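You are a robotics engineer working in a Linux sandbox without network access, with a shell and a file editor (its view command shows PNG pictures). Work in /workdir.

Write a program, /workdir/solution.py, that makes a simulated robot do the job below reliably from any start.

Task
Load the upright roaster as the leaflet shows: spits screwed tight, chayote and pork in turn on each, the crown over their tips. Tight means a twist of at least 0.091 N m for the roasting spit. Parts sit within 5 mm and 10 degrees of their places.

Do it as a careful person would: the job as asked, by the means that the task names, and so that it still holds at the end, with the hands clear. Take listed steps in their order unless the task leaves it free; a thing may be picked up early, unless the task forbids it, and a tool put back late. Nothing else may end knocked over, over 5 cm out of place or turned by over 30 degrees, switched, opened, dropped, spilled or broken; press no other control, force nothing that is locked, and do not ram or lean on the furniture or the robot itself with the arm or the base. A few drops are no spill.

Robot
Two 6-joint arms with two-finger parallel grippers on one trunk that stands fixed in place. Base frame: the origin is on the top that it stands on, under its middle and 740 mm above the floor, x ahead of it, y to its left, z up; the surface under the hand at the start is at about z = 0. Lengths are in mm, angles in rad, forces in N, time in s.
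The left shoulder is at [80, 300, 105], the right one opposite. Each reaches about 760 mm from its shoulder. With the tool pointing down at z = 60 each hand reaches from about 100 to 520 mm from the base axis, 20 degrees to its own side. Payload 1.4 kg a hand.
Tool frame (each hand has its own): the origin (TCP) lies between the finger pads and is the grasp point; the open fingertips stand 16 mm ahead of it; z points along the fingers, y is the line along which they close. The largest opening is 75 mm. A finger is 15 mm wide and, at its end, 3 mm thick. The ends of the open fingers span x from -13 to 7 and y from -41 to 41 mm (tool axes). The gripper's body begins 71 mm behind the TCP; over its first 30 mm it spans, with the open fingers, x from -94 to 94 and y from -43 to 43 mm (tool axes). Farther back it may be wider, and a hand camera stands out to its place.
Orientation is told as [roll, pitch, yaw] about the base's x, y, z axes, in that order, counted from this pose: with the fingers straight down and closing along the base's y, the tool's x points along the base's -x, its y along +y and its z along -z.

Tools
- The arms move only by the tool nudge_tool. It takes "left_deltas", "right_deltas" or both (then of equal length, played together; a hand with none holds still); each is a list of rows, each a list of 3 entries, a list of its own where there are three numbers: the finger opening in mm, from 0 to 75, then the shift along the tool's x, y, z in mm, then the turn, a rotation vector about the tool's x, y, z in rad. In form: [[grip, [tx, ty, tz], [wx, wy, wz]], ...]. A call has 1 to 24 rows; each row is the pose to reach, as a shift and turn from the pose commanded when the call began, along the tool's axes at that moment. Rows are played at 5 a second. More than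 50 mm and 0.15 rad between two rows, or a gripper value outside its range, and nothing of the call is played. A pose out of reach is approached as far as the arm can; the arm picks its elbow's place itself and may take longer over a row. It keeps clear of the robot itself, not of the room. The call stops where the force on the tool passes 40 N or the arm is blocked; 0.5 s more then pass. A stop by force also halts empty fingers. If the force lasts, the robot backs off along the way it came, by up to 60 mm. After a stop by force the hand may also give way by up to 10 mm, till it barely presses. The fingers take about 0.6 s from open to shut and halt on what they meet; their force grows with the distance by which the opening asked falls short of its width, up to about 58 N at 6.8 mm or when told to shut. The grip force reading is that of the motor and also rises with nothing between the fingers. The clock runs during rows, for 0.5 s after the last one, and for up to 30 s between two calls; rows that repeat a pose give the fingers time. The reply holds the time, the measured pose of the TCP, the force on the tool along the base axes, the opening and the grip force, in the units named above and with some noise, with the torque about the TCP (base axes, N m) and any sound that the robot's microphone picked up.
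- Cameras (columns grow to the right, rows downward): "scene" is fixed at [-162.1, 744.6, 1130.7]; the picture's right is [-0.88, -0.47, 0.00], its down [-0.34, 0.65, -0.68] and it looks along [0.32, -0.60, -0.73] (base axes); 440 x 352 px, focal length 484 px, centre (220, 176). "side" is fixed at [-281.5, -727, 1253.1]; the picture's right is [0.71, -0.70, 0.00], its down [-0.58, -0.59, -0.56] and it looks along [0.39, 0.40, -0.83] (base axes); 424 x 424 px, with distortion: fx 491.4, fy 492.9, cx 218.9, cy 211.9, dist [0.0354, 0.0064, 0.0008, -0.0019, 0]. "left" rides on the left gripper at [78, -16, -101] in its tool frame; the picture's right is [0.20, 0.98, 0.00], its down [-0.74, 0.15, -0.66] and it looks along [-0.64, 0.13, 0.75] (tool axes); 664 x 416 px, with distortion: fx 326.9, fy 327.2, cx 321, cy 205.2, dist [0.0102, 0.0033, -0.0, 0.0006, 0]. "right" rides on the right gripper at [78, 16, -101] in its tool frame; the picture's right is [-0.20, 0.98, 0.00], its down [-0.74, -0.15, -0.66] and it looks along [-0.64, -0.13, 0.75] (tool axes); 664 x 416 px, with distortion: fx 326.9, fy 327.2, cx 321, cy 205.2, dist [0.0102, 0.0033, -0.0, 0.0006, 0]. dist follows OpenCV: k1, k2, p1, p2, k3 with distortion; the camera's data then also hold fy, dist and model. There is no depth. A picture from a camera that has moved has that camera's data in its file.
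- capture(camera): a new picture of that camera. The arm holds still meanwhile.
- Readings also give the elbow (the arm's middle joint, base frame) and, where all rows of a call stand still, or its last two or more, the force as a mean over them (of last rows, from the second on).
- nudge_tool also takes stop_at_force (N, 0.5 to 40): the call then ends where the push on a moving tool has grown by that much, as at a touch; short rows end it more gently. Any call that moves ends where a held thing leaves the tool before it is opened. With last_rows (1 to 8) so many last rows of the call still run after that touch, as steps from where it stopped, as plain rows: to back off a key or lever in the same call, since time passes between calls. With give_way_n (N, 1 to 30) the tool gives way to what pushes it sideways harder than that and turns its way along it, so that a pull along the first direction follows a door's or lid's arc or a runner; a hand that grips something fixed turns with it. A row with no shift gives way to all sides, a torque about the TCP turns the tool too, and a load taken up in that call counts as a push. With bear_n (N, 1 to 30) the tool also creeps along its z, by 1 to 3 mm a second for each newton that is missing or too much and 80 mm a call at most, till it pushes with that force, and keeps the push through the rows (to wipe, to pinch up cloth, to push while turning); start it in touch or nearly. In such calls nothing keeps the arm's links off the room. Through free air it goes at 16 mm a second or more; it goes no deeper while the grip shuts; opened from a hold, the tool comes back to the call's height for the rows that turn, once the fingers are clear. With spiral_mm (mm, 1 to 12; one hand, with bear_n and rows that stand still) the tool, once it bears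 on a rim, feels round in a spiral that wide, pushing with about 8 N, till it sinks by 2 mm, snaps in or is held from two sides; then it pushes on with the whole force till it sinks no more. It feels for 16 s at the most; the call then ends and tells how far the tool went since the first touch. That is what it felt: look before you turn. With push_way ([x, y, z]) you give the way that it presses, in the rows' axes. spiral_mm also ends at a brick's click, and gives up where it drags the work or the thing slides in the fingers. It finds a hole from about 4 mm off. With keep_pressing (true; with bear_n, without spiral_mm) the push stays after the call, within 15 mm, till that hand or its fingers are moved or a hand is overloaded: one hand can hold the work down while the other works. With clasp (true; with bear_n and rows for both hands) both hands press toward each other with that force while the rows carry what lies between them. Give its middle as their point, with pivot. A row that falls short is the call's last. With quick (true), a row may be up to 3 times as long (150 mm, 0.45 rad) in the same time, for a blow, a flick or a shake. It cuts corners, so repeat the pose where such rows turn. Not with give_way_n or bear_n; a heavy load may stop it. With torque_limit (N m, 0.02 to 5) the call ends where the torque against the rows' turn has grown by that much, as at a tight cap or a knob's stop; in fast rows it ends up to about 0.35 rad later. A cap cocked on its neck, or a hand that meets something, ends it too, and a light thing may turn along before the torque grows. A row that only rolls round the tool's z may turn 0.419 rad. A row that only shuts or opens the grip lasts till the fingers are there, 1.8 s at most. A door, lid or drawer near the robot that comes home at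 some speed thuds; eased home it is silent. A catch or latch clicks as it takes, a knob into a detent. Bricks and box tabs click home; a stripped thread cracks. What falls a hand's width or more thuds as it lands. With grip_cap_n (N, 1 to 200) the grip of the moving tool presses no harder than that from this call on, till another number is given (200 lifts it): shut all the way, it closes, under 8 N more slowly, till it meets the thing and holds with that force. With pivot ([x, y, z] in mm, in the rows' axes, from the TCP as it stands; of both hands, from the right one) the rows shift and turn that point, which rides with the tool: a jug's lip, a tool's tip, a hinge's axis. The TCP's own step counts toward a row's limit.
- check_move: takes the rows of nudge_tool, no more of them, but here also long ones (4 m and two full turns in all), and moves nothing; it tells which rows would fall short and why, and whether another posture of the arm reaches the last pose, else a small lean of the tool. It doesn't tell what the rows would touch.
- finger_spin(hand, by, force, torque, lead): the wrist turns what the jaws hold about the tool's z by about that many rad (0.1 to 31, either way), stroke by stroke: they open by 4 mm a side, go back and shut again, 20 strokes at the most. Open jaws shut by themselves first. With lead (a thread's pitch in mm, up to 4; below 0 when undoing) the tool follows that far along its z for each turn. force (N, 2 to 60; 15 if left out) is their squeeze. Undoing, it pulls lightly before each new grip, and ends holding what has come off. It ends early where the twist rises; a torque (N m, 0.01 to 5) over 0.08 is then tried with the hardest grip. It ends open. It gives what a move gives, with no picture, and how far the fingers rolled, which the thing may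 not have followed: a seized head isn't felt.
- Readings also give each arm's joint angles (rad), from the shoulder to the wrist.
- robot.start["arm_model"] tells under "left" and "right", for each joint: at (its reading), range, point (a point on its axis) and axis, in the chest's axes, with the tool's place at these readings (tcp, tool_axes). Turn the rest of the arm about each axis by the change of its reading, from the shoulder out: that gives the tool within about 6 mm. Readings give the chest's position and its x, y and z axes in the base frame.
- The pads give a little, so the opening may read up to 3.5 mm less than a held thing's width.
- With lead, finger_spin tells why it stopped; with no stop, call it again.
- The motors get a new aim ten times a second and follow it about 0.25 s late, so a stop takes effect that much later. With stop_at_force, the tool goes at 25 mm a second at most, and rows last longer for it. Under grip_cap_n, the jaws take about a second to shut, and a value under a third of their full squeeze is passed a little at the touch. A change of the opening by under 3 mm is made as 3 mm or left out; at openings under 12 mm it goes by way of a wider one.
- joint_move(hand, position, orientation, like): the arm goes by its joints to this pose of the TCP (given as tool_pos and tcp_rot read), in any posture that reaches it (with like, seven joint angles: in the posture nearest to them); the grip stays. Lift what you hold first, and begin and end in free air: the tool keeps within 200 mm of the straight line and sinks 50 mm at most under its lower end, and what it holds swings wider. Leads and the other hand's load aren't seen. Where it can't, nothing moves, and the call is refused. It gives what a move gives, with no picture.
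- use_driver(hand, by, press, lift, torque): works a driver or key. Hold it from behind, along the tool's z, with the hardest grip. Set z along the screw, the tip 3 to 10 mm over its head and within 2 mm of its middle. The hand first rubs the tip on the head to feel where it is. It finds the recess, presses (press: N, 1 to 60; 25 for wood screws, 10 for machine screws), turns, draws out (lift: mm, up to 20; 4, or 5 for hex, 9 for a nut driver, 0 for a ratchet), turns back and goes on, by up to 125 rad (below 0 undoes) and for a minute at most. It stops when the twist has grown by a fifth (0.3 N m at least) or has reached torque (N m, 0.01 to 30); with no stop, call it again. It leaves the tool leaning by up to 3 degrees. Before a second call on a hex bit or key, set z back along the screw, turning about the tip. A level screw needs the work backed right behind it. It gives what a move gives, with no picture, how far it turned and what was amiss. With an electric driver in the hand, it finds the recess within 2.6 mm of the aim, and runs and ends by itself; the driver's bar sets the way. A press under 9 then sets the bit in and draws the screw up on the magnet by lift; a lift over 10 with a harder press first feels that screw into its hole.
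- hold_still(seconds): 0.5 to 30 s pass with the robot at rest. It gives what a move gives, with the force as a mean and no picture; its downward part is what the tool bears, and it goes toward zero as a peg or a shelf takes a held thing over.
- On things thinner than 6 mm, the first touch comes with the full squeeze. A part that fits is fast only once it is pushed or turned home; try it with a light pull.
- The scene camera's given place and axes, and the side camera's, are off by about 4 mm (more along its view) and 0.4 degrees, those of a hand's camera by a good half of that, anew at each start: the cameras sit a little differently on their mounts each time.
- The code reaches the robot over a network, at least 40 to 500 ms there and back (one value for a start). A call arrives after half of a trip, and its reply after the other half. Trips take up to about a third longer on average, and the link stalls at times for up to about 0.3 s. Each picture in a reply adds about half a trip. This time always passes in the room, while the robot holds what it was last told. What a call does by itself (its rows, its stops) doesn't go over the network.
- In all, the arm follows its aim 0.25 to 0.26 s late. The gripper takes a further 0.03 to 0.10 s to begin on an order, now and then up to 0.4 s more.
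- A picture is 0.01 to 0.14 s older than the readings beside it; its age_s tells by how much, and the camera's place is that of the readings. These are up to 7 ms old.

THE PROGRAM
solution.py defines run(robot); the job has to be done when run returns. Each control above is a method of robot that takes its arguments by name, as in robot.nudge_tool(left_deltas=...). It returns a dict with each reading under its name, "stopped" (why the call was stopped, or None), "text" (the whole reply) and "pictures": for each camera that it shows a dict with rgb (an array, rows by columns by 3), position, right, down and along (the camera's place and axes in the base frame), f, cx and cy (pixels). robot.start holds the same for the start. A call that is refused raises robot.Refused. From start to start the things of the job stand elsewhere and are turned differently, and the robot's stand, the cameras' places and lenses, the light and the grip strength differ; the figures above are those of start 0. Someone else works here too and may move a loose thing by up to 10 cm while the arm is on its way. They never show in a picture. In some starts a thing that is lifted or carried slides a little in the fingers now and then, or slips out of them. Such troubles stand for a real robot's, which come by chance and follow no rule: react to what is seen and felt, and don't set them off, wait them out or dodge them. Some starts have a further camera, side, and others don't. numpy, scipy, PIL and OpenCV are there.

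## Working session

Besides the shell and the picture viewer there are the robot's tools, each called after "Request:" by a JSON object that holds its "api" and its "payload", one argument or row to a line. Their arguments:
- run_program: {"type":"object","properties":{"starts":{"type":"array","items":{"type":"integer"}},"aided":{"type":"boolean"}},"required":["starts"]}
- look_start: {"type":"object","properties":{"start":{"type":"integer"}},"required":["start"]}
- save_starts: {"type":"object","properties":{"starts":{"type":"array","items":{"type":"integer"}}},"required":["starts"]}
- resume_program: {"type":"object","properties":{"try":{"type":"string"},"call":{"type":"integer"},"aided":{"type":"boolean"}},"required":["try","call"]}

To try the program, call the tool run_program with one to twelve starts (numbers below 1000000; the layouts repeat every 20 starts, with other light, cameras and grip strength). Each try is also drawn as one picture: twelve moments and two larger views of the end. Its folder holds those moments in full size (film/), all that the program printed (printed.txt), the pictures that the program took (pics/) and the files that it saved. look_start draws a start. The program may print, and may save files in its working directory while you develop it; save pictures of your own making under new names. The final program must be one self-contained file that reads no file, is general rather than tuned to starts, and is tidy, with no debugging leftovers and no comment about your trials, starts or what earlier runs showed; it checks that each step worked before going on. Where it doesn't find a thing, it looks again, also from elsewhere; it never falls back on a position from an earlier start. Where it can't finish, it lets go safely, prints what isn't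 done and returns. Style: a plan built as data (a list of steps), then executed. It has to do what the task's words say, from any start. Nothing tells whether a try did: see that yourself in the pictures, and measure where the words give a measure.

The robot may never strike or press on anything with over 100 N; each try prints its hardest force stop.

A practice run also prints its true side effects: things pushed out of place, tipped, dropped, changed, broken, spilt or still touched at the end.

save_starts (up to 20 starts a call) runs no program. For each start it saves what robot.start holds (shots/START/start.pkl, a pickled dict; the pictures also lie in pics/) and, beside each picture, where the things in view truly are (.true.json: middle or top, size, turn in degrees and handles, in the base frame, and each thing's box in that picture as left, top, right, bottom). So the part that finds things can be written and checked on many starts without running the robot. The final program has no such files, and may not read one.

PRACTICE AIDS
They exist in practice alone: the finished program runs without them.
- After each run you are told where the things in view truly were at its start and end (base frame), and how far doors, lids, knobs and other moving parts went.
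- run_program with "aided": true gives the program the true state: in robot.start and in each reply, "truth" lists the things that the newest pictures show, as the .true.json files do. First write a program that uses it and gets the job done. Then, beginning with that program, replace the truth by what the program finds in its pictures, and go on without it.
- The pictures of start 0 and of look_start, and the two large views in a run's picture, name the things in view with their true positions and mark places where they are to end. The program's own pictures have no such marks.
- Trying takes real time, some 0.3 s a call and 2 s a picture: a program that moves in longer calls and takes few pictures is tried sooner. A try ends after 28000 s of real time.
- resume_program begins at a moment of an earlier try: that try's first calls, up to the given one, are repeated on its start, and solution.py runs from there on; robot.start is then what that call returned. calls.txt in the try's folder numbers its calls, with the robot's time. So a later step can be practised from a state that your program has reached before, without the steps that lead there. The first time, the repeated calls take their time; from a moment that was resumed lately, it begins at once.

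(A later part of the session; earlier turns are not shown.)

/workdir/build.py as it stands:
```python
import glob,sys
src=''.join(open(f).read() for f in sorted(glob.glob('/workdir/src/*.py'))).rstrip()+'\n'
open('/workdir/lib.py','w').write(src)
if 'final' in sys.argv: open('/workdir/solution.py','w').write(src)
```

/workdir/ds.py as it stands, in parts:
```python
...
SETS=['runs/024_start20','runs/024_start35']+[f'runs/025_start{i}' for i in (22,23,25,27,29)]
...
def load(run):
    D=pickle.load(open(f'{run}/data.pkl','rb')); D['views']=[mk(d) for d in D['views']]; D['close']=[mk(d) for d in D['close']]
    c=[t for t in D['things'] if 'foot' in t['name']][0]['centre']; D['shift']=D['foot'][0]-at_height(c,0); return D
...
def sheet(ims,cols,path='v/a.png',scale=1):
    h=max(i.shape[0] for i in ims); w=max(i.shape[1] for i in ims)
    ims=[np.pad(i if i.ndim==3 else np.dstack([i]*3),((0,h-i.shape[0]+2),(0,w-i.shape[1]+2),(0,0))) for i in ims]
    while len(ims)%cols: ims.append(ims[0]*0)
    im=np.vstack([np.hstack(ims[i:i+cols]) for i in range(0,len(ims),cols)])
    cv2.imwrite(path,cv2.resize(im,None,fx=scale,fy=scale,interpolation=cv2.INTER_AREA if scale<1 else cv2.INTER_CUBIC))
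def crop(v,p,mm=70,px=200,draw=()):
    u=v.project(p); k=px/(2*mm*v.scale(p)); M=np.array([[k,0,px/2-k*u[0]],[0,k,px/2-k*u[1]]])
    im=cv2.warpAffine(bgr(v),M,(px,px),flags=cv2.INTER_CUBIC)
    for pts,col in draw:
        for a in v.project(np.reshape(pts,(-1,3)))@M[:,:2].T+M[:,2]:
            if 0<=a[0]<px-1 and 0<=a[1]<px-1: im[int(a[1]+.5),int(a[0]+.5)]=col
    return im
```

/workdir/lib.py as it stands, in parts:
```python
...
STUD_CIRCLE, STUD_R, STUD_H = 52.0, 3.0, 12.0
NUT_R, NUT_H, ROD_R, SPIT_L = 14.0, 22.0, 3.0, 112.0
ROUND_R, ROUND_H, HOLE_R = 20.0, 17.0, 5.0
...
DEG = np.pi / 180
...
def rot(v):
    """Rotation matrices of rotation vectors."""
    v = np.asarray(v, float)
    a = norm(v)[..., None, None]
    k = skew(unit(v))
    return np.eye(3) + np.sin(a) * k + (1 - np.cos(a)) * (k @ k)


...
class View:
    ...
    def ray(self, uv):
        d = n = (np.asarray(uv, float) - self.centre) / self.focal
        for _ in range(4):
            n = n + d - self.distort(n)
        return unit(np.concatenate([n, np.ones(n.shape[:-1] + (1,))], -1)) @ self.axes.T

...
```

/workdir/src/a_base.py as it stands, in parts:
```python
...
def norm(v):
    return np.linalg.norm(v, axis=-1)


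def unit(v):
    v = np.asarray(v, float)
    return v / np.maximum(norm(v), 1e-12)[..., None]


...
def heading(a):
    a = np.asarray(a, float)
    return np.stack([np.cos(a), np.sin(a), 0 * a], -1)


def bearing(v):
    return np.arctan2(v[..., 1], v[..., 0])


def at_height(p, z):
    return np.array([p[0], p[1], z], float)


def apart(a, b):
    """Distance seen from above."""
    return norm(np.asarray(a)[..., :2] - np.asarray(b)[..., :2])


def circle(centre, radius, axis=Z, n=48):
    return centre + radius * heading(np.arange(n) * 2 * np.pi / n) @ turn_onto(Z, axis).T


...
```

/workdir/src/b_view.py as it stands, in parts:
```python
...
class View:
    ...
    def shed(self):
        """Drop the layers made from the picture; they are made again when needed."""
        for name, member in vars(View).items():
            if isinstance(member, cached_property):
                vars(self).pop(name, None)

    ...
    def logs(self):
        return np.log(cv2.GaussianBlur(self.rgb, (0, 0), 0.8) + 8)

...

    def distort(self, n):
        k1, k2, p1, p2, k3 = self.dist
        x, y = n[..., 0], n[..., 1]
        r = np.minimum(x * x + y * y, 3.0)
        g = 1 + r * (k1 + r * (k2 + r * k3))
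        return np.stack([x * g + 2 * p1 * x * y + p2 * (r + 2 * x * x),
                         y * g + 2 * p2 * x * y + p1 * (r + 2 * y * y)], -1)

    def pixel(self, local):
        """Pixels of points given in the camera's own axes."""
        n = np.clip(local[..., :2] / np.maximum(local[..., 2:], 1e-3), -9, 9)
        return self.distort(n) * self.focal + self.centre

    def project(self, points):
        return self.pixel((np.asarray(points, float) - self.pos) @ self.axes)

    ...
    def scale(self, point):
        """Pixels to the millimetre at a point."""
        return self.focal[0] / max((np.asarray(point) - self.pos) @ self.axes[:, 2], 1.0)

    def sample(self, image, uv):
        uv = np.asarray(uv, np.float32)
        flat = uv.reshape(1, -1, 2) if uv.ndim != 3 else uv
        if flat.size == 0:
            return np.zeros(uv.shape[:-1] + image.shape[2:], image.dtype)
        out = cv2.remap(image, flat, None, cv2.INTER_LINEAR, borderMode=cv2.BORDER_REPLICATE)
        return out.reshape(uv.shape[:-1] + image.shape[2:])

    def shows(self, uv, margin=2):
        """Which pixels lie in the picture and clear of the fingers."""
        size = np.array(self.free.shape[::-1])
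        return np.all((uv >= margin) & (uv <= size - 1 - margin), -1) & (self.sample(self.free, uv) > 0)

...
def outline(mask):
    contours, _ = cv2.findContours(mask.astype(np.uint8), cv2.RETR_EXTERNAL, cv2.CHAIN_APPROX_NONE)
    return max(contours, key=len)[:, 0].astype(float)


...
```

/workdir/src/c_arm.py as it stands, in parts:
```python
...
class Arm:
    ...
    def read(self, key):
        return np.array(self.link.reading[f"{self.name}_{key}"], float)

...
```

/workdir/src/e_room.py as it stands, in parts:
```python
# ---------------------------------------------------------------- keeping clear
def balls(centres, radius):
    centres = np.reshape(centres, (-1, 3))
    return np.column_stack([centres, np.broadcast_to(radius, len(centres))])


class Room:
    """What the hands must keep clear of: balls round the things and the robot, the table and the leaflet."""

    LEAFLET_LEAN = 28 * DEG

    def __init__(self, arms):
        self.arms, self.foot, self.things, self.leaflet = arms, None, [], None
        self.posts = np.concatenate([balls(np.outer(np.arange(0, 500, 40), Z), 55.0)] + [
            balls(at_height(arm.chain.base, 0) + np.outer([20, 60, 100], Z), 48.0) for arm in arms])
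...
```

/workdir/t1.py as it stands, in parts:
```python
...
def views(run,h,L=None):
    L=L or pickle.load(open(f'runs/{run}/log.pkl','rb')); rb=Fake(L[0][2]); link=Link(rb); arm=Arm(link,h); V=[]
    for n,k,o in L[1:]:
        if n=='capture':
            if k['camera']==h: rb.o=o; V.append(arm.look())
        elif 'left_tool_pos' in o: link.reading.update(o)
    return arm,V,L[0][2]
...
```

View /workdir/v/a.png

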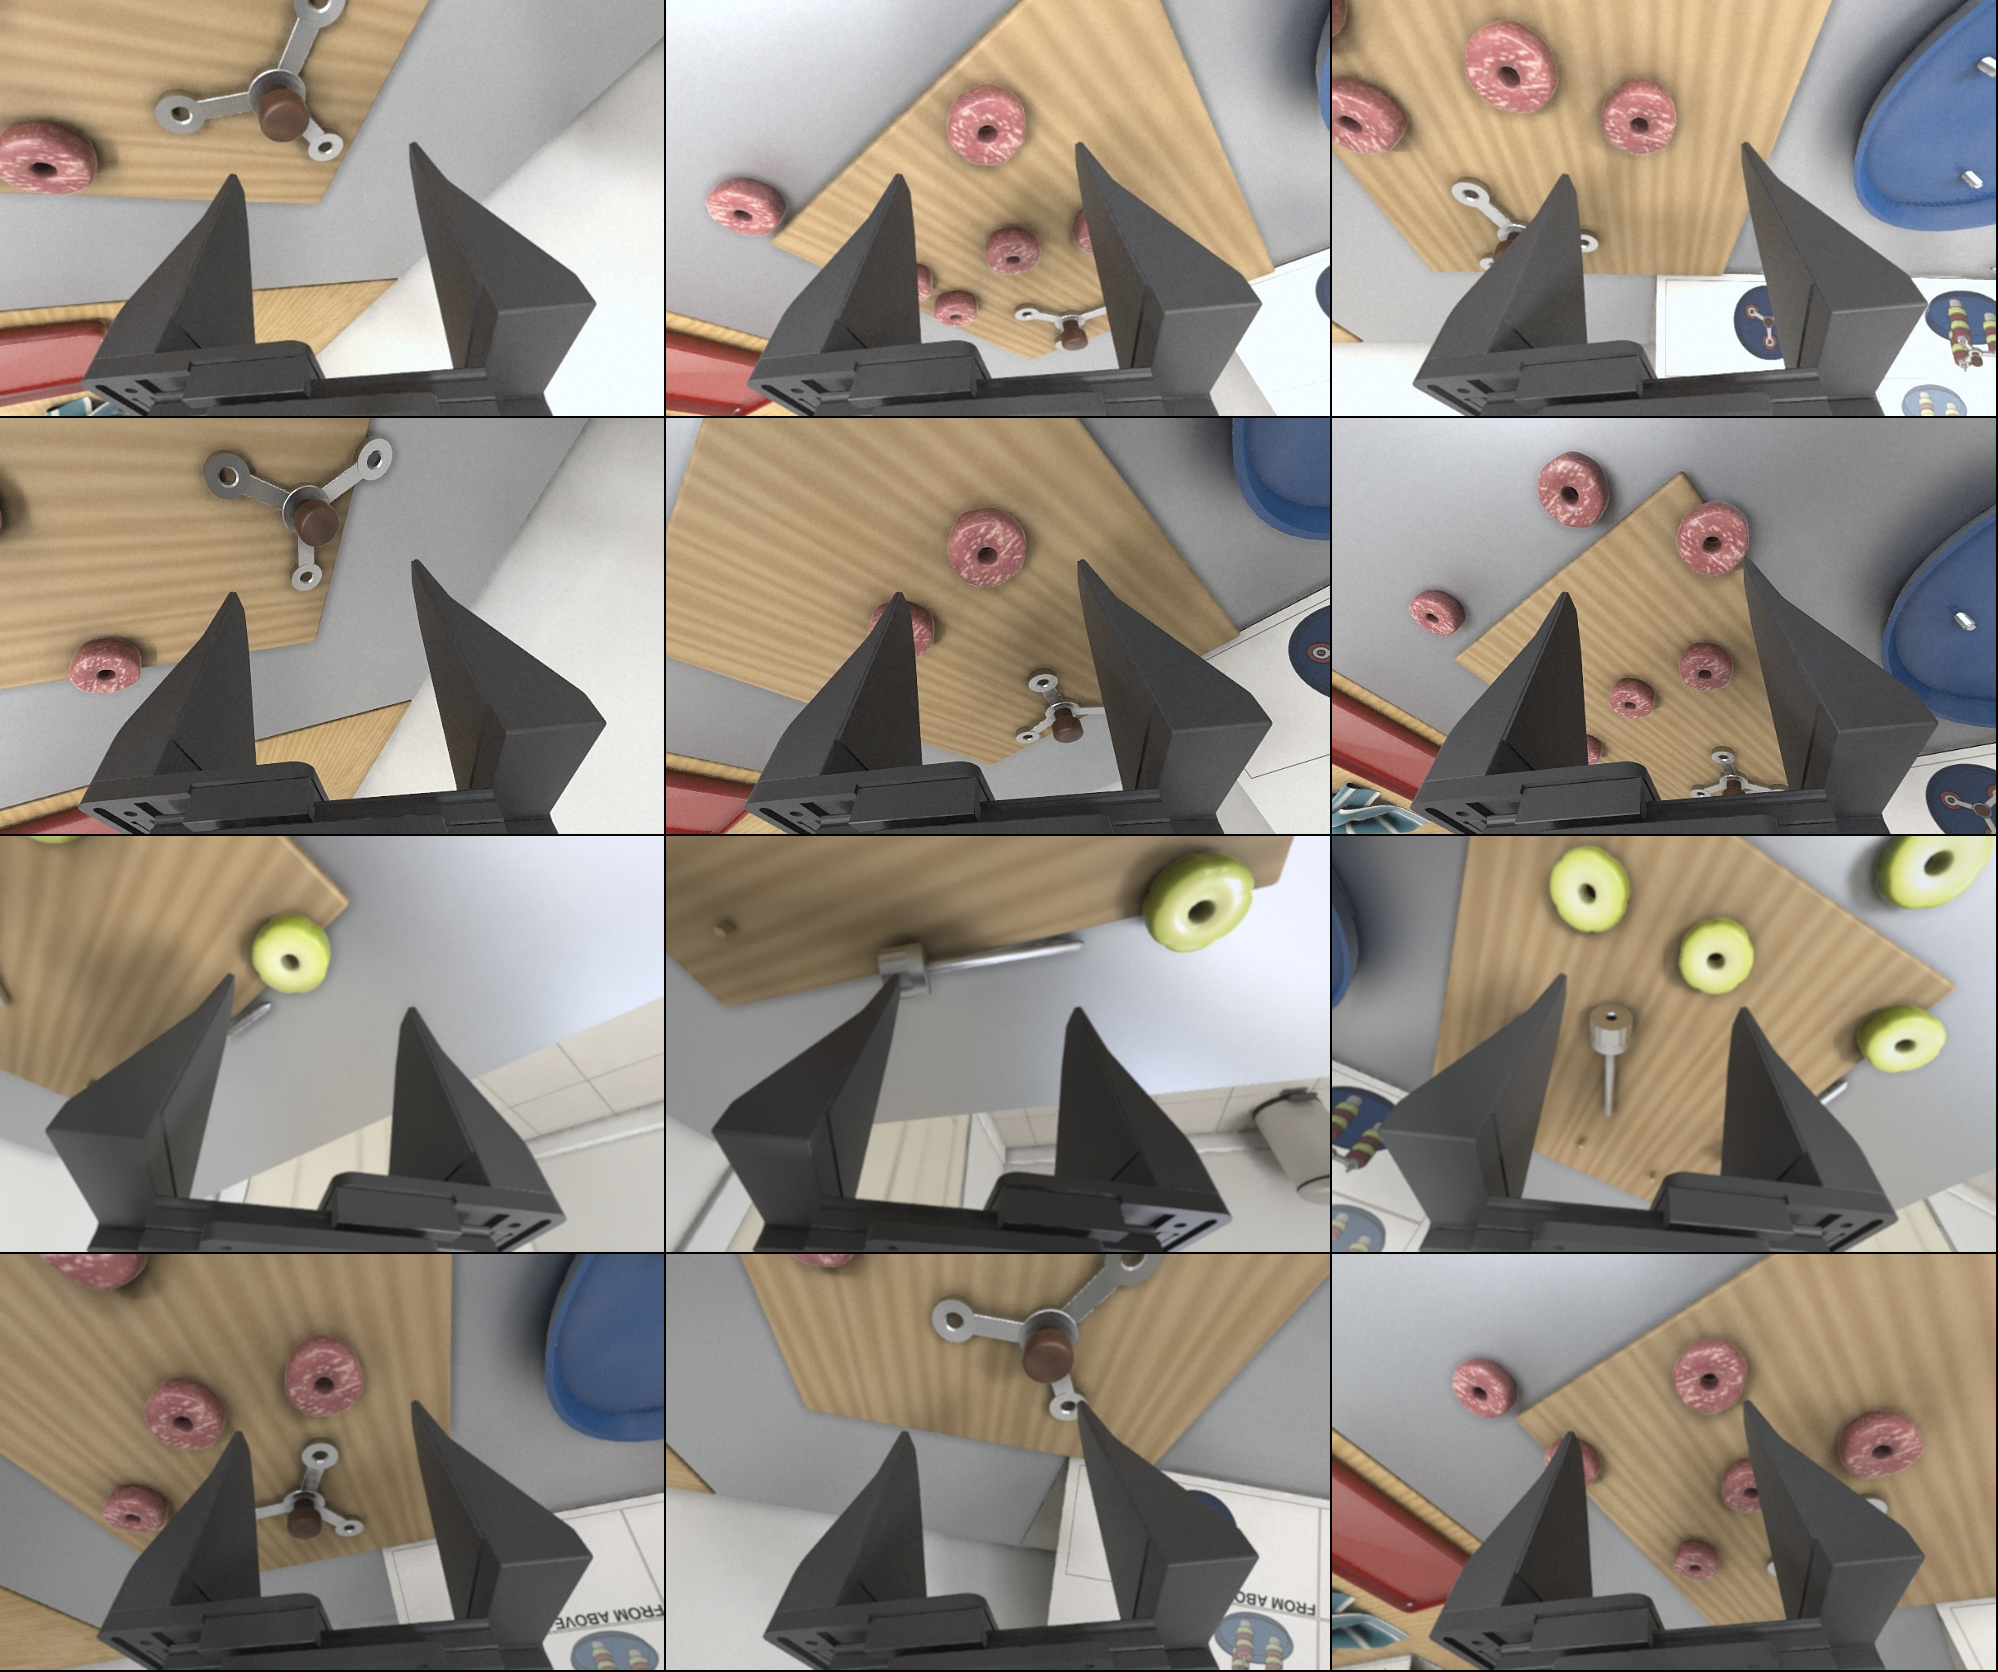

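```bash
cd /workdir; cat > t18.py <<'E'
from ds import *
import json
for s in range(20):
    st=pickle.load(open(f'shots/{s}/start.pkl','rb'))
    T={}
    for f in glob.glob(f'shots/{s}/pics/*.true.json')+glob.glob(f'shots/{s}/*.true.json'):
        j=json.load(open(f)); j=j if isinstance(j,list) else j.get('things',j)
        for t in j: T[(t['name'],)+tuple(t['centre'])]=t
    T=list(T.values())
    print(s,[(t['name'].split()[-1],[int(c) for c in t['centre']],int(t['yaw']),t['tilt']) for t in T if 'round' not in t['name']],[t['tilt'] for t in T if 'round' in t['name'] and t['tilt']])
E
python3 t18.py
cat > t17.py <<'E'
from ds import *
ims=[]
for run in SETS[:7]:
    D=load(run)
    for name,mm in (('spit',65),('crown',70),('round',35)):
        c=[(v.scale(np.array(t['centre']))*(1 if name!='round' else 1.5+v.ray(v.project(t['centre']))[2]),i,j) for i,v in enumerate(D['close']) for j,t in enumerate(D['things']) if name in t['name'] and v.shows(v.project(circle(np.array(t['centre']),mm*.6,n=8))).all() and v.scale(np.array(t['centre']))<5]
        for s,i,j in sorted(c)[::-1][:2 if name!='crown' else 1]: ims.append(crop(D['close'][i],np.array(D['things'][j]['centre'])+D['shift'],mm,280))
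sheet(ims,7)
E
python3 t17.py
```

```text
0 [('foot', [337, -151, 11], -86, 0), ('crown', [474, -480, 25], -126, 0), ('spit', [357, 283, 14], -21, 90), ('spit', [495, 244, 19], 88, 98)] [22, 18, 24]
1 [('foot', [349, 18, 11], -90, 0), ('crown', [455, -240, 25], -96, 0), ('spit', [457, 370, 20], 71, 97), ('spit', [387, 405, 20], 49, 97), ('spit', [496, 49, 10], -111, 97)] []
2 [('foot', [387, 46, 11], -176, 0), ('crown', [509, -249, 25], -135, 0), ('spit', [340, 481, 15], 128, 103), ('spit', [371, 336, 20], 81, 97)] [20]
3 [('foot', [335, -100, 11], -91, 0), ('crown', [438, -346, 25], -59, 0), ('spit', [446, 181, 20], 83, 97), ('spit', [357, 309, 20], 93, 97)] [21]
4 [('foot', [344, 55, 11], -90, 0), ('crown', [422, -167, 25], -96, 0), ('spit', [533, 296, 17], -1, 101), ('spit', [400, 367, 20], 2, 97)] [22, 18]
5 [('foot', [344, -45, 11], -90, 0), ('crown', [443, -387, 25], -18, 0), ('spit', [540, 341, 15], -17, 103), ('spit', [395, 205, 20], 171, 97)] [17, 23]
6 [('foot', [338, -52, 11], -97, 0), ('crown', [460, -287, 25], -92, 0), ('spit', [376, 231, 20], 90, 97), ('spit', [417, 298, 20], 92, 97)] []
7 [('foot', [361, -103, 11], 94, 0), ('crown', [492, -394, 25], -10, 0), ('spit', [519, 246, 17], 3, 101), ('spit', [475, 142, 20], 169, 97)] [18]
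8 [('foot', [365, -171, 11], -176, 0), ('crown', [436, -393, 25], -110, 0), ('spit', [417, 273, 16], 90, 103), ('spit', [513, 112, 14], -55, 90)] [16, 16, 20, 19]
9 [('foot', [344, -145, 11], -90, 0), ('crown', [452, -410, 25], -90, 0), ('spit', [519, 173, 18], 16, 100), ('spit', [360, 347, 10], 144, 97)] [27, 24]
10 [('foot', [339, 195, 11], 11, 0), ('crown', [403, -64, 25], -90, 0), ('spit', [416, 620, 14], -97, 90), ('spit', [289, 502, 20], 136, 97)] [22]
11 [('foot', [344, -45, 11], -90, 0), ('crown', [443, -285, 25], 92, 0), ('spit', [514, 330, 14], 160, 90), ('spit', [396, 273, 20], -165, 97)] []
12 [('foot', [344, 155, 11], -90, 0), ('crown', [457, -167, 25], -87, 0), ('spit', [438, 518, 20], 109, 97), ('spit', [384, 560, 20], 79, 97)] []
13 [('foot', [392, 58, 11], 94, 0), ('crown', [445, -275, 25], -114, 0), ('spit', [392, 447, 20], 108, 97), ('spit', [534, 476, 15], 11, 103)] []
14 [('foot', [355, -252, 11], -91, 0), ('crown', [452, -510, 25], -90, 0), ('spit', [447, 170, 20], 59, 97), ('spit', [539, 104, 15], -23, 103)] [26, 15, 16, 15]
15 [('foot', [398, -258, 11], -87, 0), ('crown', [496, -552, 25], -170, 0), ('spit', [404, 173, 14], -50, 90), ('spit', [339, 35, 20], 109, 97)] [15]
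16 [('foot', [351, -49, 11], -95, 0), ('crown', [452, -310, 25], -90, 0), ('spit', [457, 255, 20], 86, 97), ('spit', [396, 273, 20], 112, 97)] []
17 [('foot', [389, -105, 11], 8, 0), ('crown', [427, -514, 25], -108, 0), ('spit', [371, 268, 20], 124, 97), ('spit', [501, 225, 18], -10, 99)] [16]
18 [('foot', [344, -145, 11], -90, 0), ('crown', [452, -410, 25], -90, 0), ('spit', [493, 253, 18], 50, 99), ('spit', [379, 214, 20], 39, 97)] [20, 15, 20]
19 [('foot', [363, -47, 11], -23, 0), ('crown', [449, -357, 25], 21, 0), ('spit', [430, 351, 19], 111, 98), ('spit', [415, 266, 20], -144, 97)] [16, 22]
```

View /workdir/v/a.png

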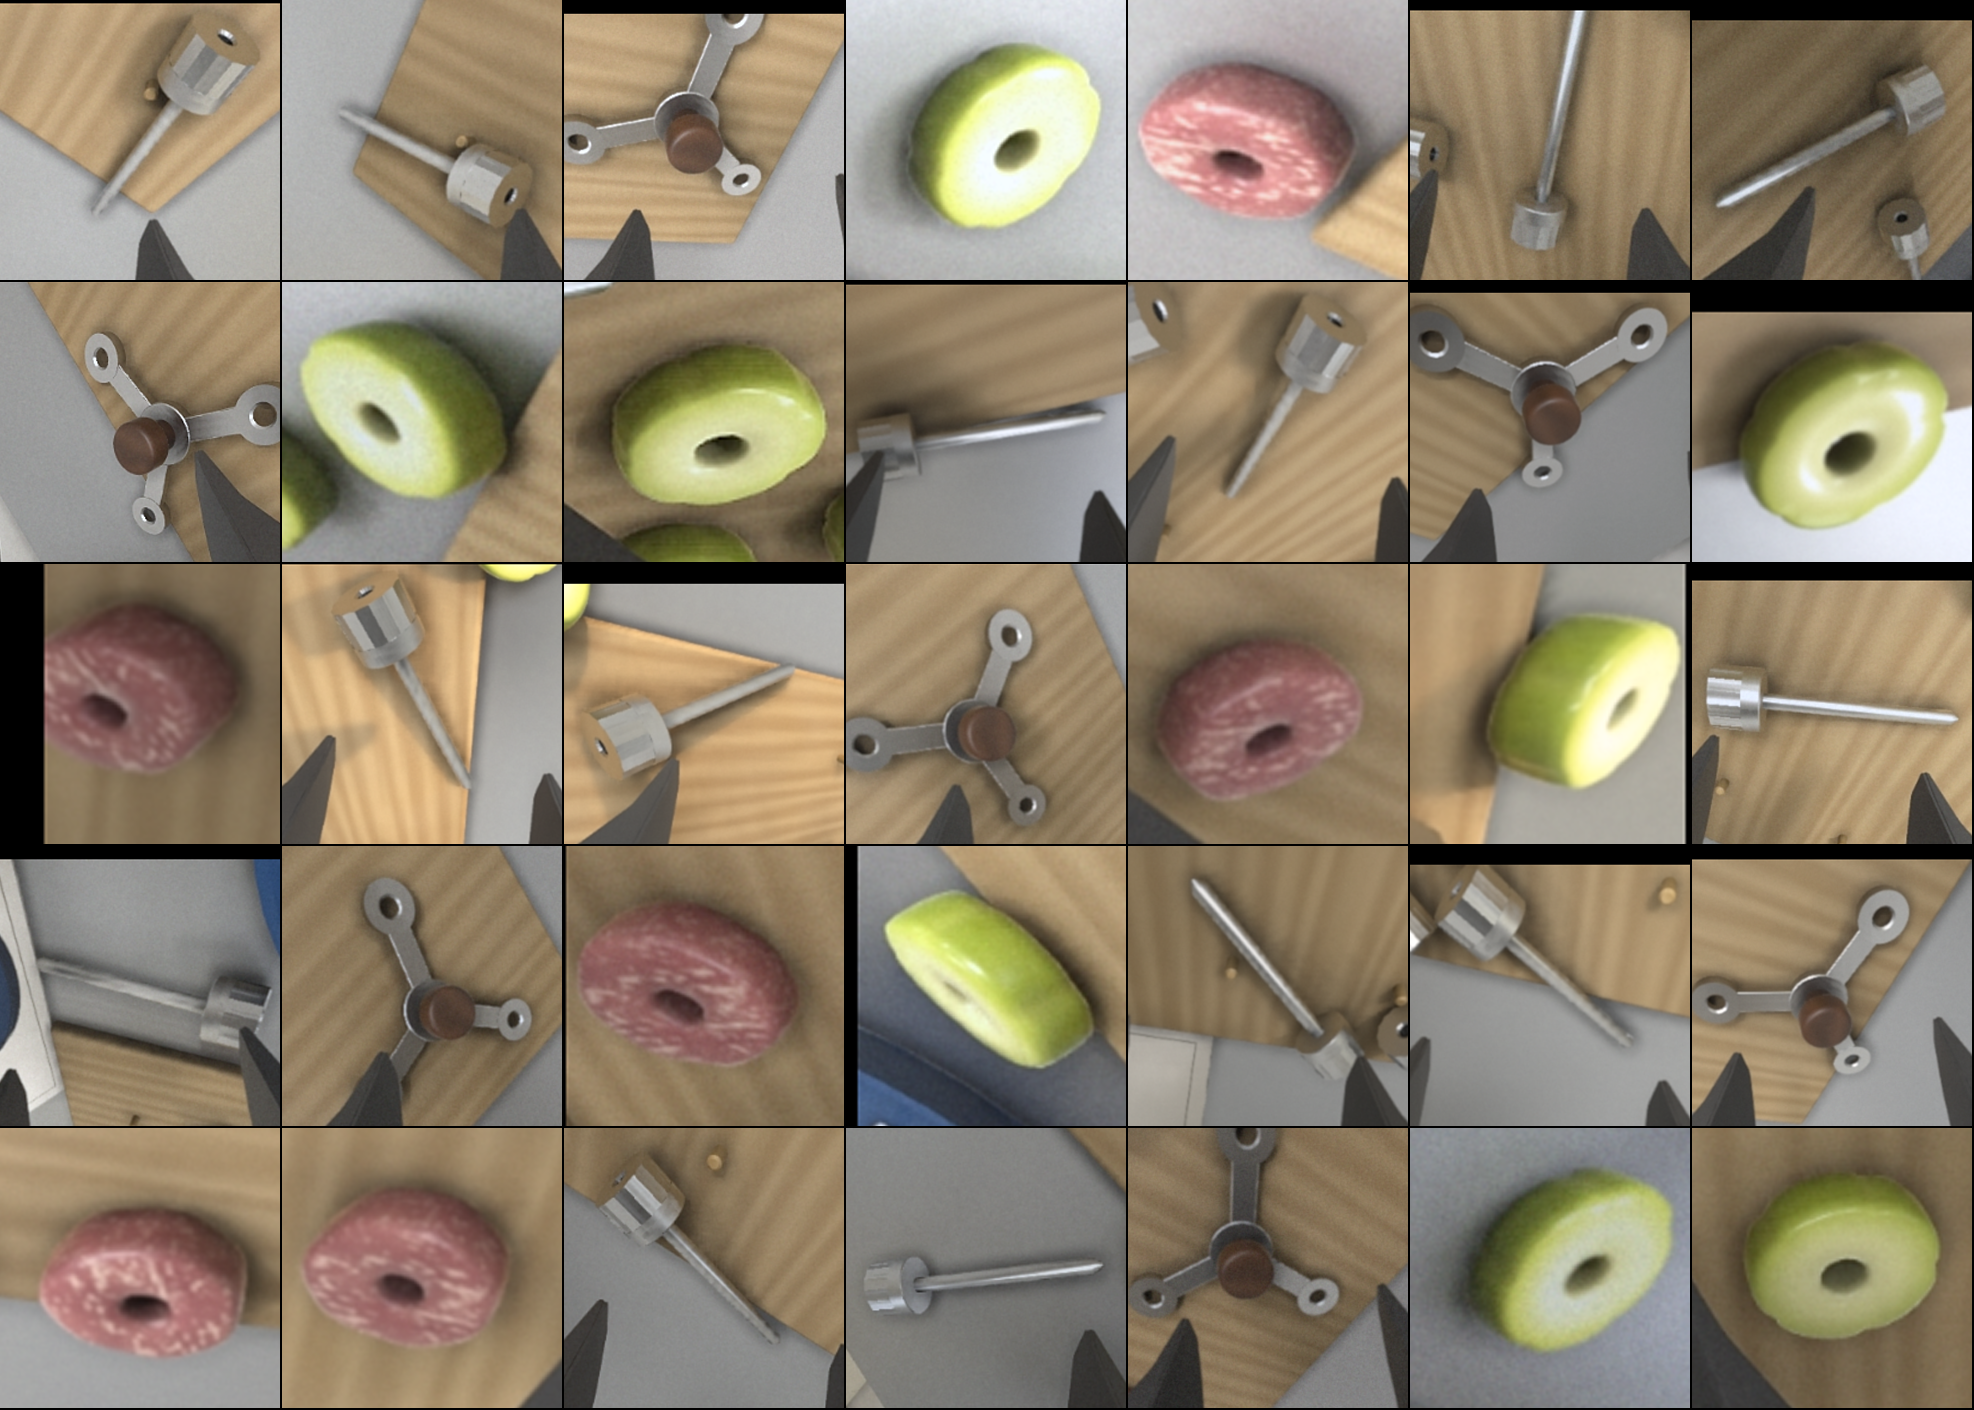

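```bash
cd /workdir; python3 - <<'E'
import re
s=open('src/b_view.py').read()
s=s.replace('''    def distort(self, n):''','''    def tensor(self, layers, faint):
        """Edges as doubled-angle normals, of length 1 on a clear edge."""
        gx, gy = (cv2.Sobel(np.dstack(layers), -1, i, 1 - i, scale=1 / 8) for i in (1, 0))
        xx, yy, xy = (np.einsum("ijk,ijk->ij", a, b) for a, b in ((gx, gx), (gy, gy), (gx, gy)))
        level = cv2.dilate(xx + yy, cv2.getStructuringElement(cv2.MORPH_ELLIPSE, (5, 5))) + faint ** 2
        return np.dstack([xx - yy, 2 * xy]) * (self.free / level)[..., None]

    @cached_property
    def all_edges(self):
        return self.tensor([self.logs.mean(2), 1.5 * self.red, self.blue], 0.035)

    @cached_property
    def colour_edges(self):
        return self.tensor([0.2 * self.logs.mean(2), 1.5 * self.red, self.blue], 0.035)

    def distort(self, n):''')
open('src/b_view.py','w').write(s)
E
cat > src/d_parts.py <<'E'
# ---------------------------------------------------------------- the parts' shapes
def balls(centres, radius):
    centres = np.reshape(centres, (-1, 3))
    return np.column_stack([centres, np.broadcast_to(radius, len(centres))])


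def stroke(a, b, count, weight=1.0):
    """Points along a straight edge, with tangents as long as each point counts."""
    a, b = np.array(a, float), np.array(b, float)
    return a + (b - a) * (np.arange(count)[:, None] + 0.5) / count, np.tile(weight * (b - a) / count, (count, 1))


def hoop(centre, radius, count, weight=1.0):
    out = heading(np.arange(count) * 2 * np.pi / count)
    return centre + radius * out, np.cross(Z, out) * weight * radius * 2 * np.pi / count


def flanks(eye, radius, low, high, count):
    """The two lines that a cylinder round z shows to each eye."""
    spread = np.arccos(np.minimum(radius / apart(eye, 0 * Z), 1))
    points, tangents = stroke(low * Z, high * Z, count)
    return [(points + radius * heading(bearing(eye) + side * spread)[:, None], side * tangents) for side in (-1, 1)]


def drum(eye, radius, low, high, count=24, rounded=0.0):
    """The edges that a solid cylinder shows; with rounded rims, only its outline."""
    radius, low, high = radius - rounded, low + rounded, high - rounded
    found = flanks(eye, radius, low, high, count // 6)
    for height, up in ((low, -1), (high, 1)):
        points, tangents = hoop(height * Z, radius, count)
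        wall, face = eye[:, :2] @ points[:, :2].T > radius ** 2, up * (eye[:, 2:] - height) > 0
        seen = up * (1.0 * wall - face) if rounded else wall | face
        found.append((points, tangents * seen[..., None]))
    return [(p + rounded * unit(np.cross(t, p - eye[:, None])), t) for p, t in found]


class Thing:
    """A rigid part. Its kind gives its shape, in its own axes: balls that cover it and the edges that an eye sees."""

    EDGES = "all_edges"

    def __init__(self, pos, axes=np.eye(3)):
        self.pos, self.axes = np.array(pos, float), np.array(axes, float)

    def at(self, local):
        return self.pos + np.asarray(local, float) @ self.axes.T

    def moved(self, pos, axes):
        thing = copy.copy(self)
        thing.pos, thing.axes = pos, axes
        return thing

    def balls(self):
        return balls(self.at(self.BALLS[:, :3]), self.BALLS[:, 3])

    @property
    def middle(self):
        return self.at(self.BALLS[:, :3].mean(0))

    @property
    def tilt(self):
        return np.arccos(np.clip(self.axes[2, 2], -1, 1))


class Round(Thing):
    EDGES = "colour_edges"
    BALLS = np.concatenate([balls(circle(0 * Z, 12.5, n=10), 8.5), balls(0 * Z, 8.5)])

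    def edges(self, eye):
        mouth, tangents = hoop(0 * Z, HOLE_R - 0.3, 12, 1.5)
        return drum(eye, ROUND_R, -ROUND_H / 2, ROUND_H / 2, 30, 3.0) + [(mouth + np.sign(eye[:, None, 2:]) * 7.5 * Z, tangents)]


class Chayote(Round):
    name = "chayote round"

    @staticmethod
    def colour(view):
        return (view.red < 0.07 + 0.1 * view.blue) & (view.blue < -0.2)


class Pork(Round):
    name = "pork round"

    @staticmethod
    def colour(view):
        return (view.red + 0.6 * view.blue > 0.2) & (view.blue > -0.17) & (view.red > 0.2)


class Spit(Thing):
    """Its origin is the middle of the nut's underside; z runs to the tip."""

    name = "spit"
    BALLS = np.concatenate([balls(circle(z * Z, 8, n=6), 7.0) for z in (7, 15)] + [balls(np.outer(np.arange(25, 110, 6), Z), 3.5)])

    def edges(self, eye):
        point = [(p + 0.0, t) for p, t in flanks(eye, 1.7, SPIT_L - 4, SPIT_L, 2)]
        return drum(eye, NUT_R - 0.3, 0.3, NUT_H - 0.3) + flanks(eye, ROD_R, NUT_H + 2, SPIT_L - 5, 12) + point


class Crown(Thing):
    """Its origin is the middle of its underside; one eye lies along x."""

    name = "crown"
    EYES = STUD_CIRCLE * heading(np.arange(3) * 120 * DEG)
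    BALLS = np.concatenate([balls(EYES * k + 3 * Z, r) for k, r in ((0.3, 7), (0.55, 7), (0.8, 7))]
                           + [balls(circle(eye + 3 * Z, 8, n=6), 4.5) for eye in EYES] + [balls([[0, 0, 12], [0, 0, 21]], 12)])
    P = dict(z=3.0, r=12.0, h=5.0, w=6.0, k0=14.0, k1=30.0, kr=10.0, R=52.0, hub=14.0, hz=5.0)

    def edges(self, eye):
        P = self.P
        found = drum(eye, P['kr'], P['k0'], P['k1'], 18, 2.0)
        for turn in rot(np.outer(np.arange(3) * 120 * DEG, Z)):
            arm = [hoop([P['R'], 0, P['z']], P['r'], 14), hoop([P['R'], 0, P['z']], P['h'], 10, 1.5)] + [stroke([18, y, P['z']], [40, y, P['z']], 3) for y in (-P['w'], P['w'])]
            found += [(p @ turn.T, t @ turn.T) for p, t in arm]
        return found


class Leaflet(Thing):
    """Its origin is the middle of its lower edge; x points behind it."""

    LEAN, HALF, LENGTH = 30 * DEG, 210.0, 295.0
    BALLS = balls(0 * Z, 1.0)

    def edges(self, eye):
        up = 150 * np.array([np.sin(self.LEAN), 0, np.cos(self.LEAN)])
        corners = [side * self.HALF * Y for side in (-1, 1)]
        return [stroke(*corners, 40)] + [stroke(corner, corner + up, 12, 1.5) for corner in corners]


# ---------------------------------------------------------------- fitting a part to pictures
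def match(thing, pos, axes, view, field):
    """For each pose, how many millimetres of the thing's edges the picture bears out, and how many it could."""
    eye = np.einsum("ni,nij->nj", view.pos - pos, axes)
    parts = [[np.broadcast_to(a, (len(pos),) + a.shape[-2:]) for a in part] for part in thing.edges(eye)]
    points, tangents = (np.concatenate(a, 1).astype(np.float32) for a in zip(*parts))
    turn = (np.swapaxes(axes, 1, 2) @ view.axes).astype(np.float32)
    local, tangents = (points - eye[:, None].astype(np.float32)) @ turn, tangents @ turn
    along = tangents[..., :2] - local[..., :2] * tangents[..., 2:] / np.maximum(local[..., 2:], 1)
    uv = view.pixel(local)
    seen, length = view.sample(field, uv), norm(along) + 1e-6
    u, v = along[..., 0], along[..., 1]
    shown = view.shows(uv)
    agree = (seen[..., 0] * (v * v - u * u) - seen[..., 1] * 2 * u * v) / length
    return (agree * shown).sum(1), (length * shown).sum(1)


def blurred(thing, view, mm):
    field, pixels = getattr(view, thing.EDGES), mm * view.scale(thing.middle)
    return cv2.GaussianBlur(field, (0, 0), pixels) * np.hypot(1, pixels / 1.2) if pixels > 0.5 else field


def freedoms(shift=(0, 0, 0), turn=(0, 0, 0), axes=np.eye(3)):
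    """The ways in which a pose may be off, as rows of shift and turn, each one standard deviation long."""
    rows = np.kron(np.eye(2), axes.T) * np.concatenate([shift, np.multiply(turn, DEG)])[:, None]
    return rows[norm(rows) > 0]


def fit(thing, views, ways, blur=2.5, about=None, count=120, rounds=9):
    """Move a thing the given ways till its edges lie best on the pictures'. Gives it, with the share borne out."""
    chance = np.random.default_rng(0)
    about = thing.middle if about is None else about
    weights = unit([min(view.scale(thing.middle), 1.6) for view in views]) ** 2

    def poses(x):
        turns = rot(x @ ways[:, 3:])
        return about + x @ ways[:, :3] + turns @ (thing.pos - about), turns @ thing.axes

    mean, spread = np.zeros(len(ways)), 1.3 * np.eye(len(ways))
    for i, mm in enumerate(blur * 0.7 ** np.arange(rounds)):
        x = mean + chance.normal(size=(count * (3 if i == 0 else 1), len(ways))) @ spread.T
        x[0] = mean
        score = sum(w * match(thing, *poses(x), view, blurred(thing, view, mm))[0] for w, view in zip(weights, views))
        best = x[np.argsort(1.5 * norm(x) ** 2 - score)[:count // 8]]
        mean = best.mean(0)
        spread = np.linalg.cholesky(0.8 * np.cov(best.T).reshape(len(ways), -1) + 0.2 * spread @ spread.T)
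    pos, axes = poses(mean[None])
    thing = thing.moved(pos[0], axes[0])
    found, could = np.sum([w * np.array(match(thing, pos, axes, view, blurred(thing, view, 0.6)))[:, 0] for w, view in zip(weights, views)], 0)
    thing.share, thing.shown = found / max(could, 30), could
    return thing


def best_views(thing, views, most):
    """The pictures that show a thing whole and large."""
    points = thing.balls()[:, :3]
    grades = np.array([view.shows(view.project(points), 8).mean() ** 3 * view.focal[0] / norm(view.pos - thing.middle)
                       * np.sqrt(max(unit(view.pos - thing.middle)[2], 0)) for view in views])
    return [views[i] for i in np.argsort(-grades)[:most] if grades[i] > max(0.15, 0.35 * grades.max())]
E
python3 - <<'E'
s=open('/workdir/src/e_room.py').read()
i=s.index('def balls'); j=s.index('class Room')
open('/workdir/src/e_room.py','w').write(s[:i]+s[j:])
E
cat >> ds.py <<'E'
def drawn(th,v):
    eye=((v.pos-th.pos)@th.axes)[None]; P=[]
    for p,t in th.edges(eye):
        p,t=[np.broadcast_to(a,(1,)+a.shape[-2:])[0] for a in (p,t)]; k=norm(t)>1e-6
        for f in (-.2,0,.2): P.append(th.at(p[k]+f*unit(t[k])*np.minimum(norm(t[k]),4)[:,None]))
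    return np.concatenate(P)
def show(th,v,mm=40,px=200): return crop(v,th.middle,mm,px,[(drawn(th,v),(255,0,0))])
E
cat > t19.py <<'E'
from ds import *
ims=[];E=[]
rng=np.random.default_rng(0)
for run in SETS[:7]:
    D=load(run)
    for t in D['things']:
        if 'round' not in t['name']: continue
        c=np.array(t['centre'])+D['shift']
        th=(Pork if 'pork' in t['name'] else Chayote)(at_height(c+rng.normal(0,3,3),15))
        V=best_views(th,D['views'],5); t0=time.time()
        f=fit(th,V,freedoms((4,4,5),(14,14,0)),rounds=10)
        E.append([*(f.pos-c),f.tilt/DEG,t['tilt'],f.share,len(V),time.time()-t0])
        if t['tilt'] or len(E)%6==0: ims.append(show(f,V[0],32,160)); ims.append(show(f,V[-1],32,160))
        for v in V: v.shed()
E=np.array(E); print(E[E[:,4]>0]); F=E[E[:,4]==0]; print(F.mean(0),F.std(0),F.max(0),F.min(0),sep='\n')
sheet(ims,10)
E
python3 build.py; python3 t19.py
```

```text
Traceback (most recent call last):
  File "/workdir/t19.py", line 1, in <module>
    from ds import *
  File "/workdir/ds.py", line 2, in <module>
    from lib import *
  File "/workdir/lib.py", line 777, in <module>
    class Crown(Thing):
  File "/workdir/lib.py", line 782, in Crown
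    BALLS = np.concatenate([balls(EYES * k + 3 * Z, r) for k, r in ((0.3, 7), (0.55, 7), (0.8, 7))]
                                  ^^^^
NameError: name 'EYES' is not defined
```

View /workdir/v/a.png

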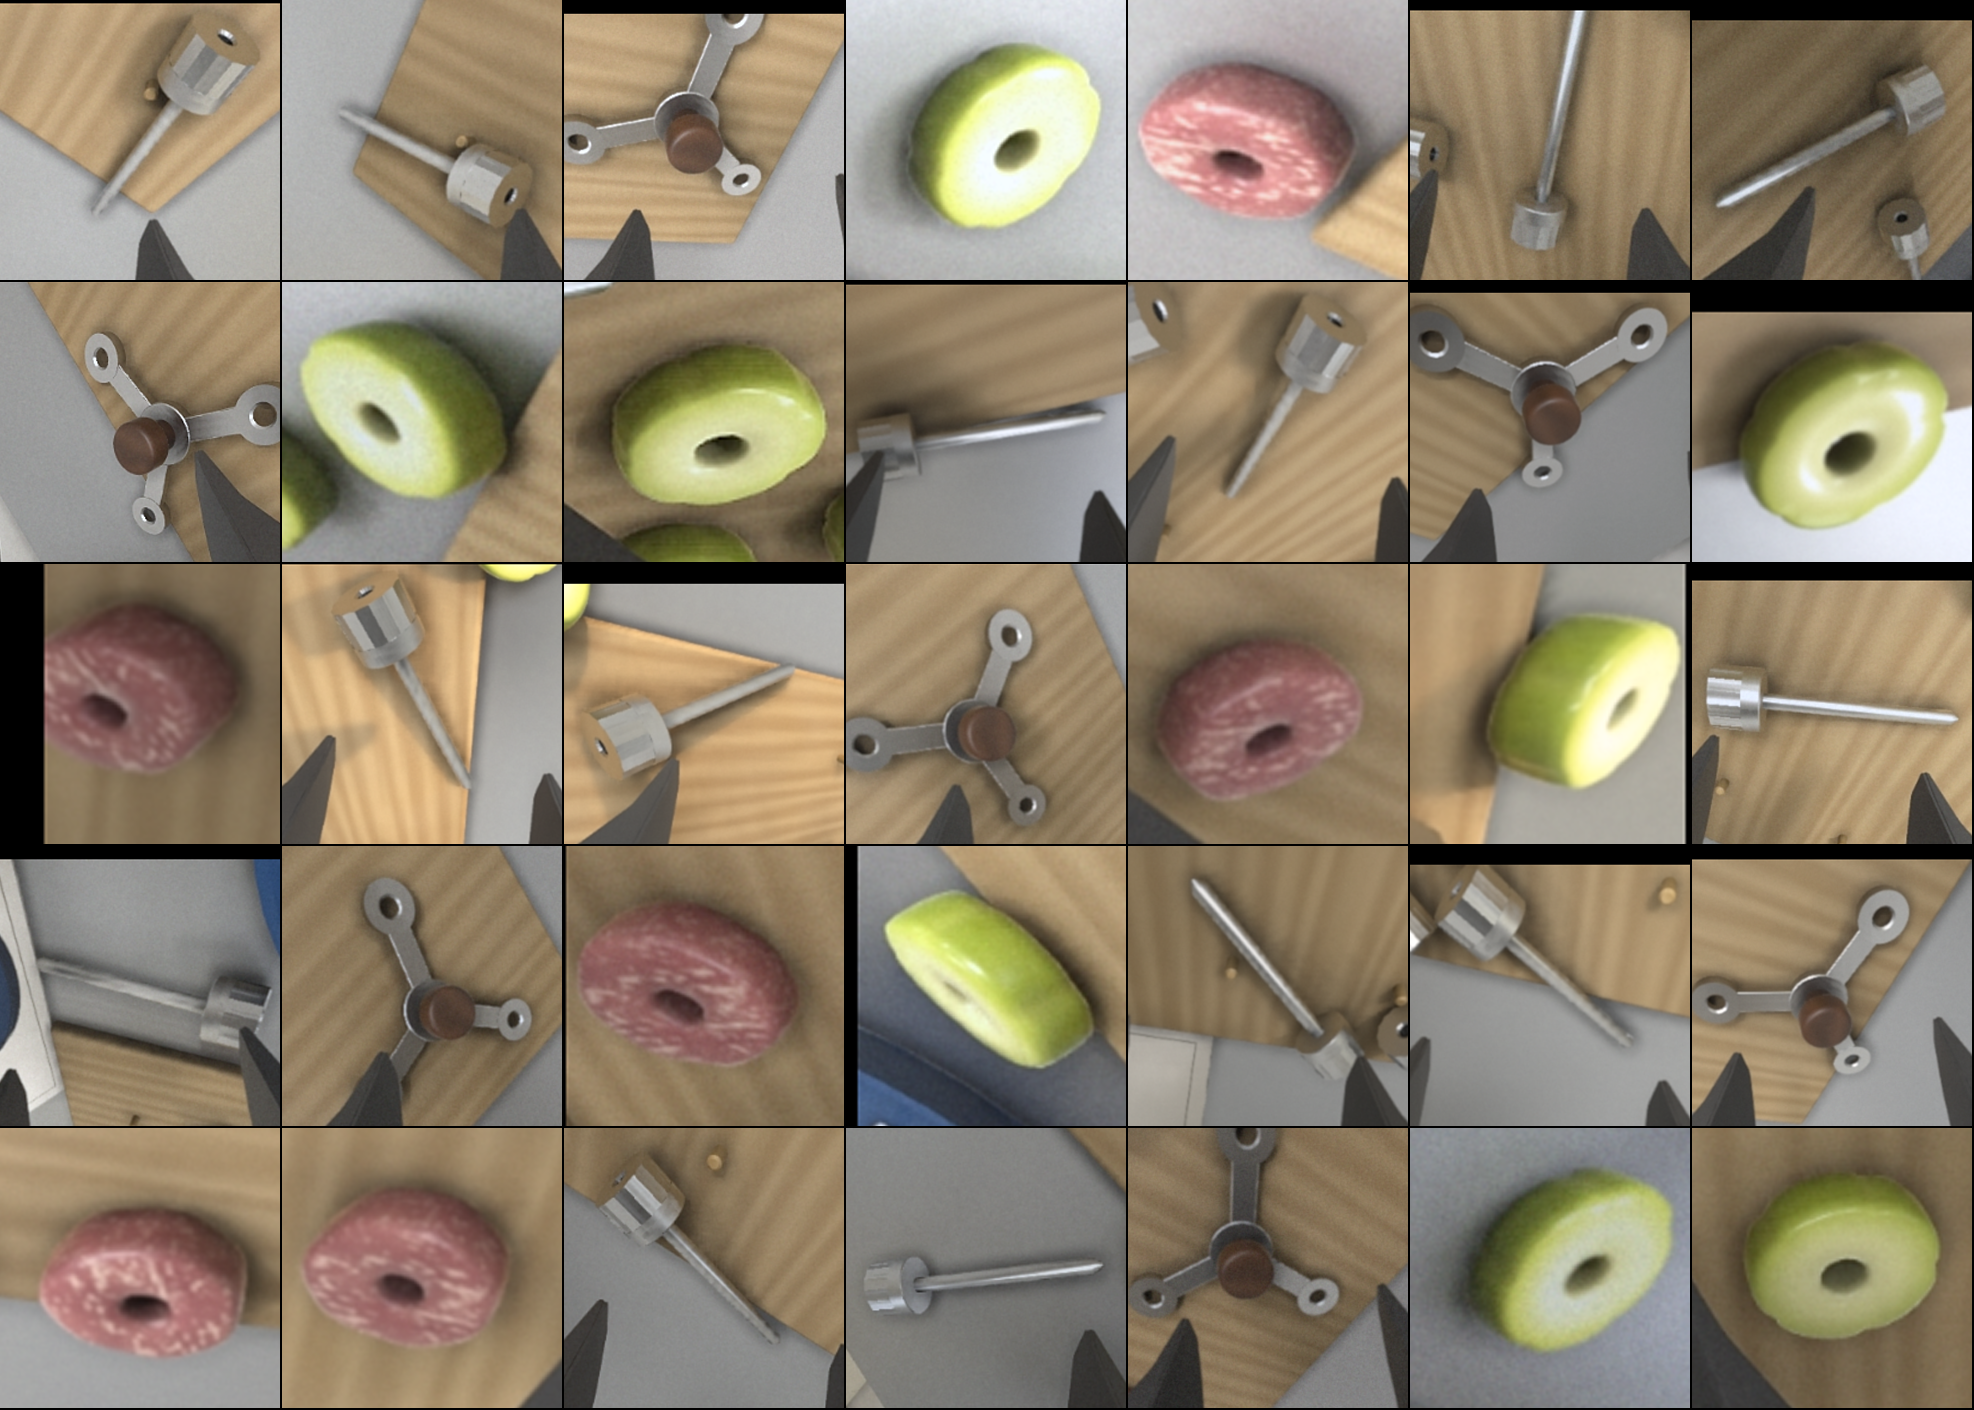

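```bash
cd /workdir; python3 - <<'E'
s=open('src/d_parts.py').read()
s=s.replace('''    EYES = STUD_CIRCLE * heading(np.arange(3) * 120 * DEG)
    BALLS = np.concatenate([balls(EYES * k + 3 * Z, r) for k, r in ((0.3, 7), (0.55, 7), (0.8, 7))]
                           + [balls(circle(eye + 3 * Z, 8, n=6), 4.5) for eye in EYES] + [balls([[0, 0, 12], [0, 0, 21]], 12)])
''','''    BALLS = np.concatenate([balls(circle(2 * Z, r, n=3), 6.0) for r in (16, 26, 36)] + [balls([[0, 0, 10], [0, 0, 21]], 12)]
                           + [balls(circle(eye, 8, n=6), 4.5) for eye in circle(2 * Z, STUD_CIRCLE, n=3)])
''')
open('src/d_parts.py','w').write(s)
E
python3 build.py; python3 t19.py
```

```text
[[ 2.49  5.15  0.2  19.48 22.    0.44  4.    0.28]
 [ 1.92  4.22 -0.54 15.03 18.    0.63  3.    0.2 ]
 [ 0.4   1.59  1.31 18.39 24.    0.47  5.    0.33]
 [-2.54  0.98  1.06 12.87 15.    0.47  5.    0.34]
 [-0.26  1.05  0.48 19.51 20.    0.52  5.    0.35]
 [-0.12  4.1  -2.77 21.77 21.    0.61  2.    0.13]
 [-0.81  3.46  1.85 15.59 17.    0.5   5.    0.31]
 [ 0.07  0.81  1.57 20.13 23.    0.56  5.    0.32]
 [ 0.52 -4.3  -0.71 15.23 18.    0.44  4.    0.27]
 [-1.79 -1.62 -0.94 19.63 27.    0.4   5.    0.33]
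 [-1.14 -0.09  1.08 20.61 24.    0.5   5.    0.43]]
[-0.91 -0.93  0.28  3.5   0.    0.49  4.42  0.3 ]
[1.76 2.84 1.9  2.36 0.   0.08 0.92 0.07]
[ 3.24  4.52  6.33 11.7   0.    0.63  5.    0.44]
[-6.13 -6.92 -3.19  0.4   0.    0.    2.    0.13]
```

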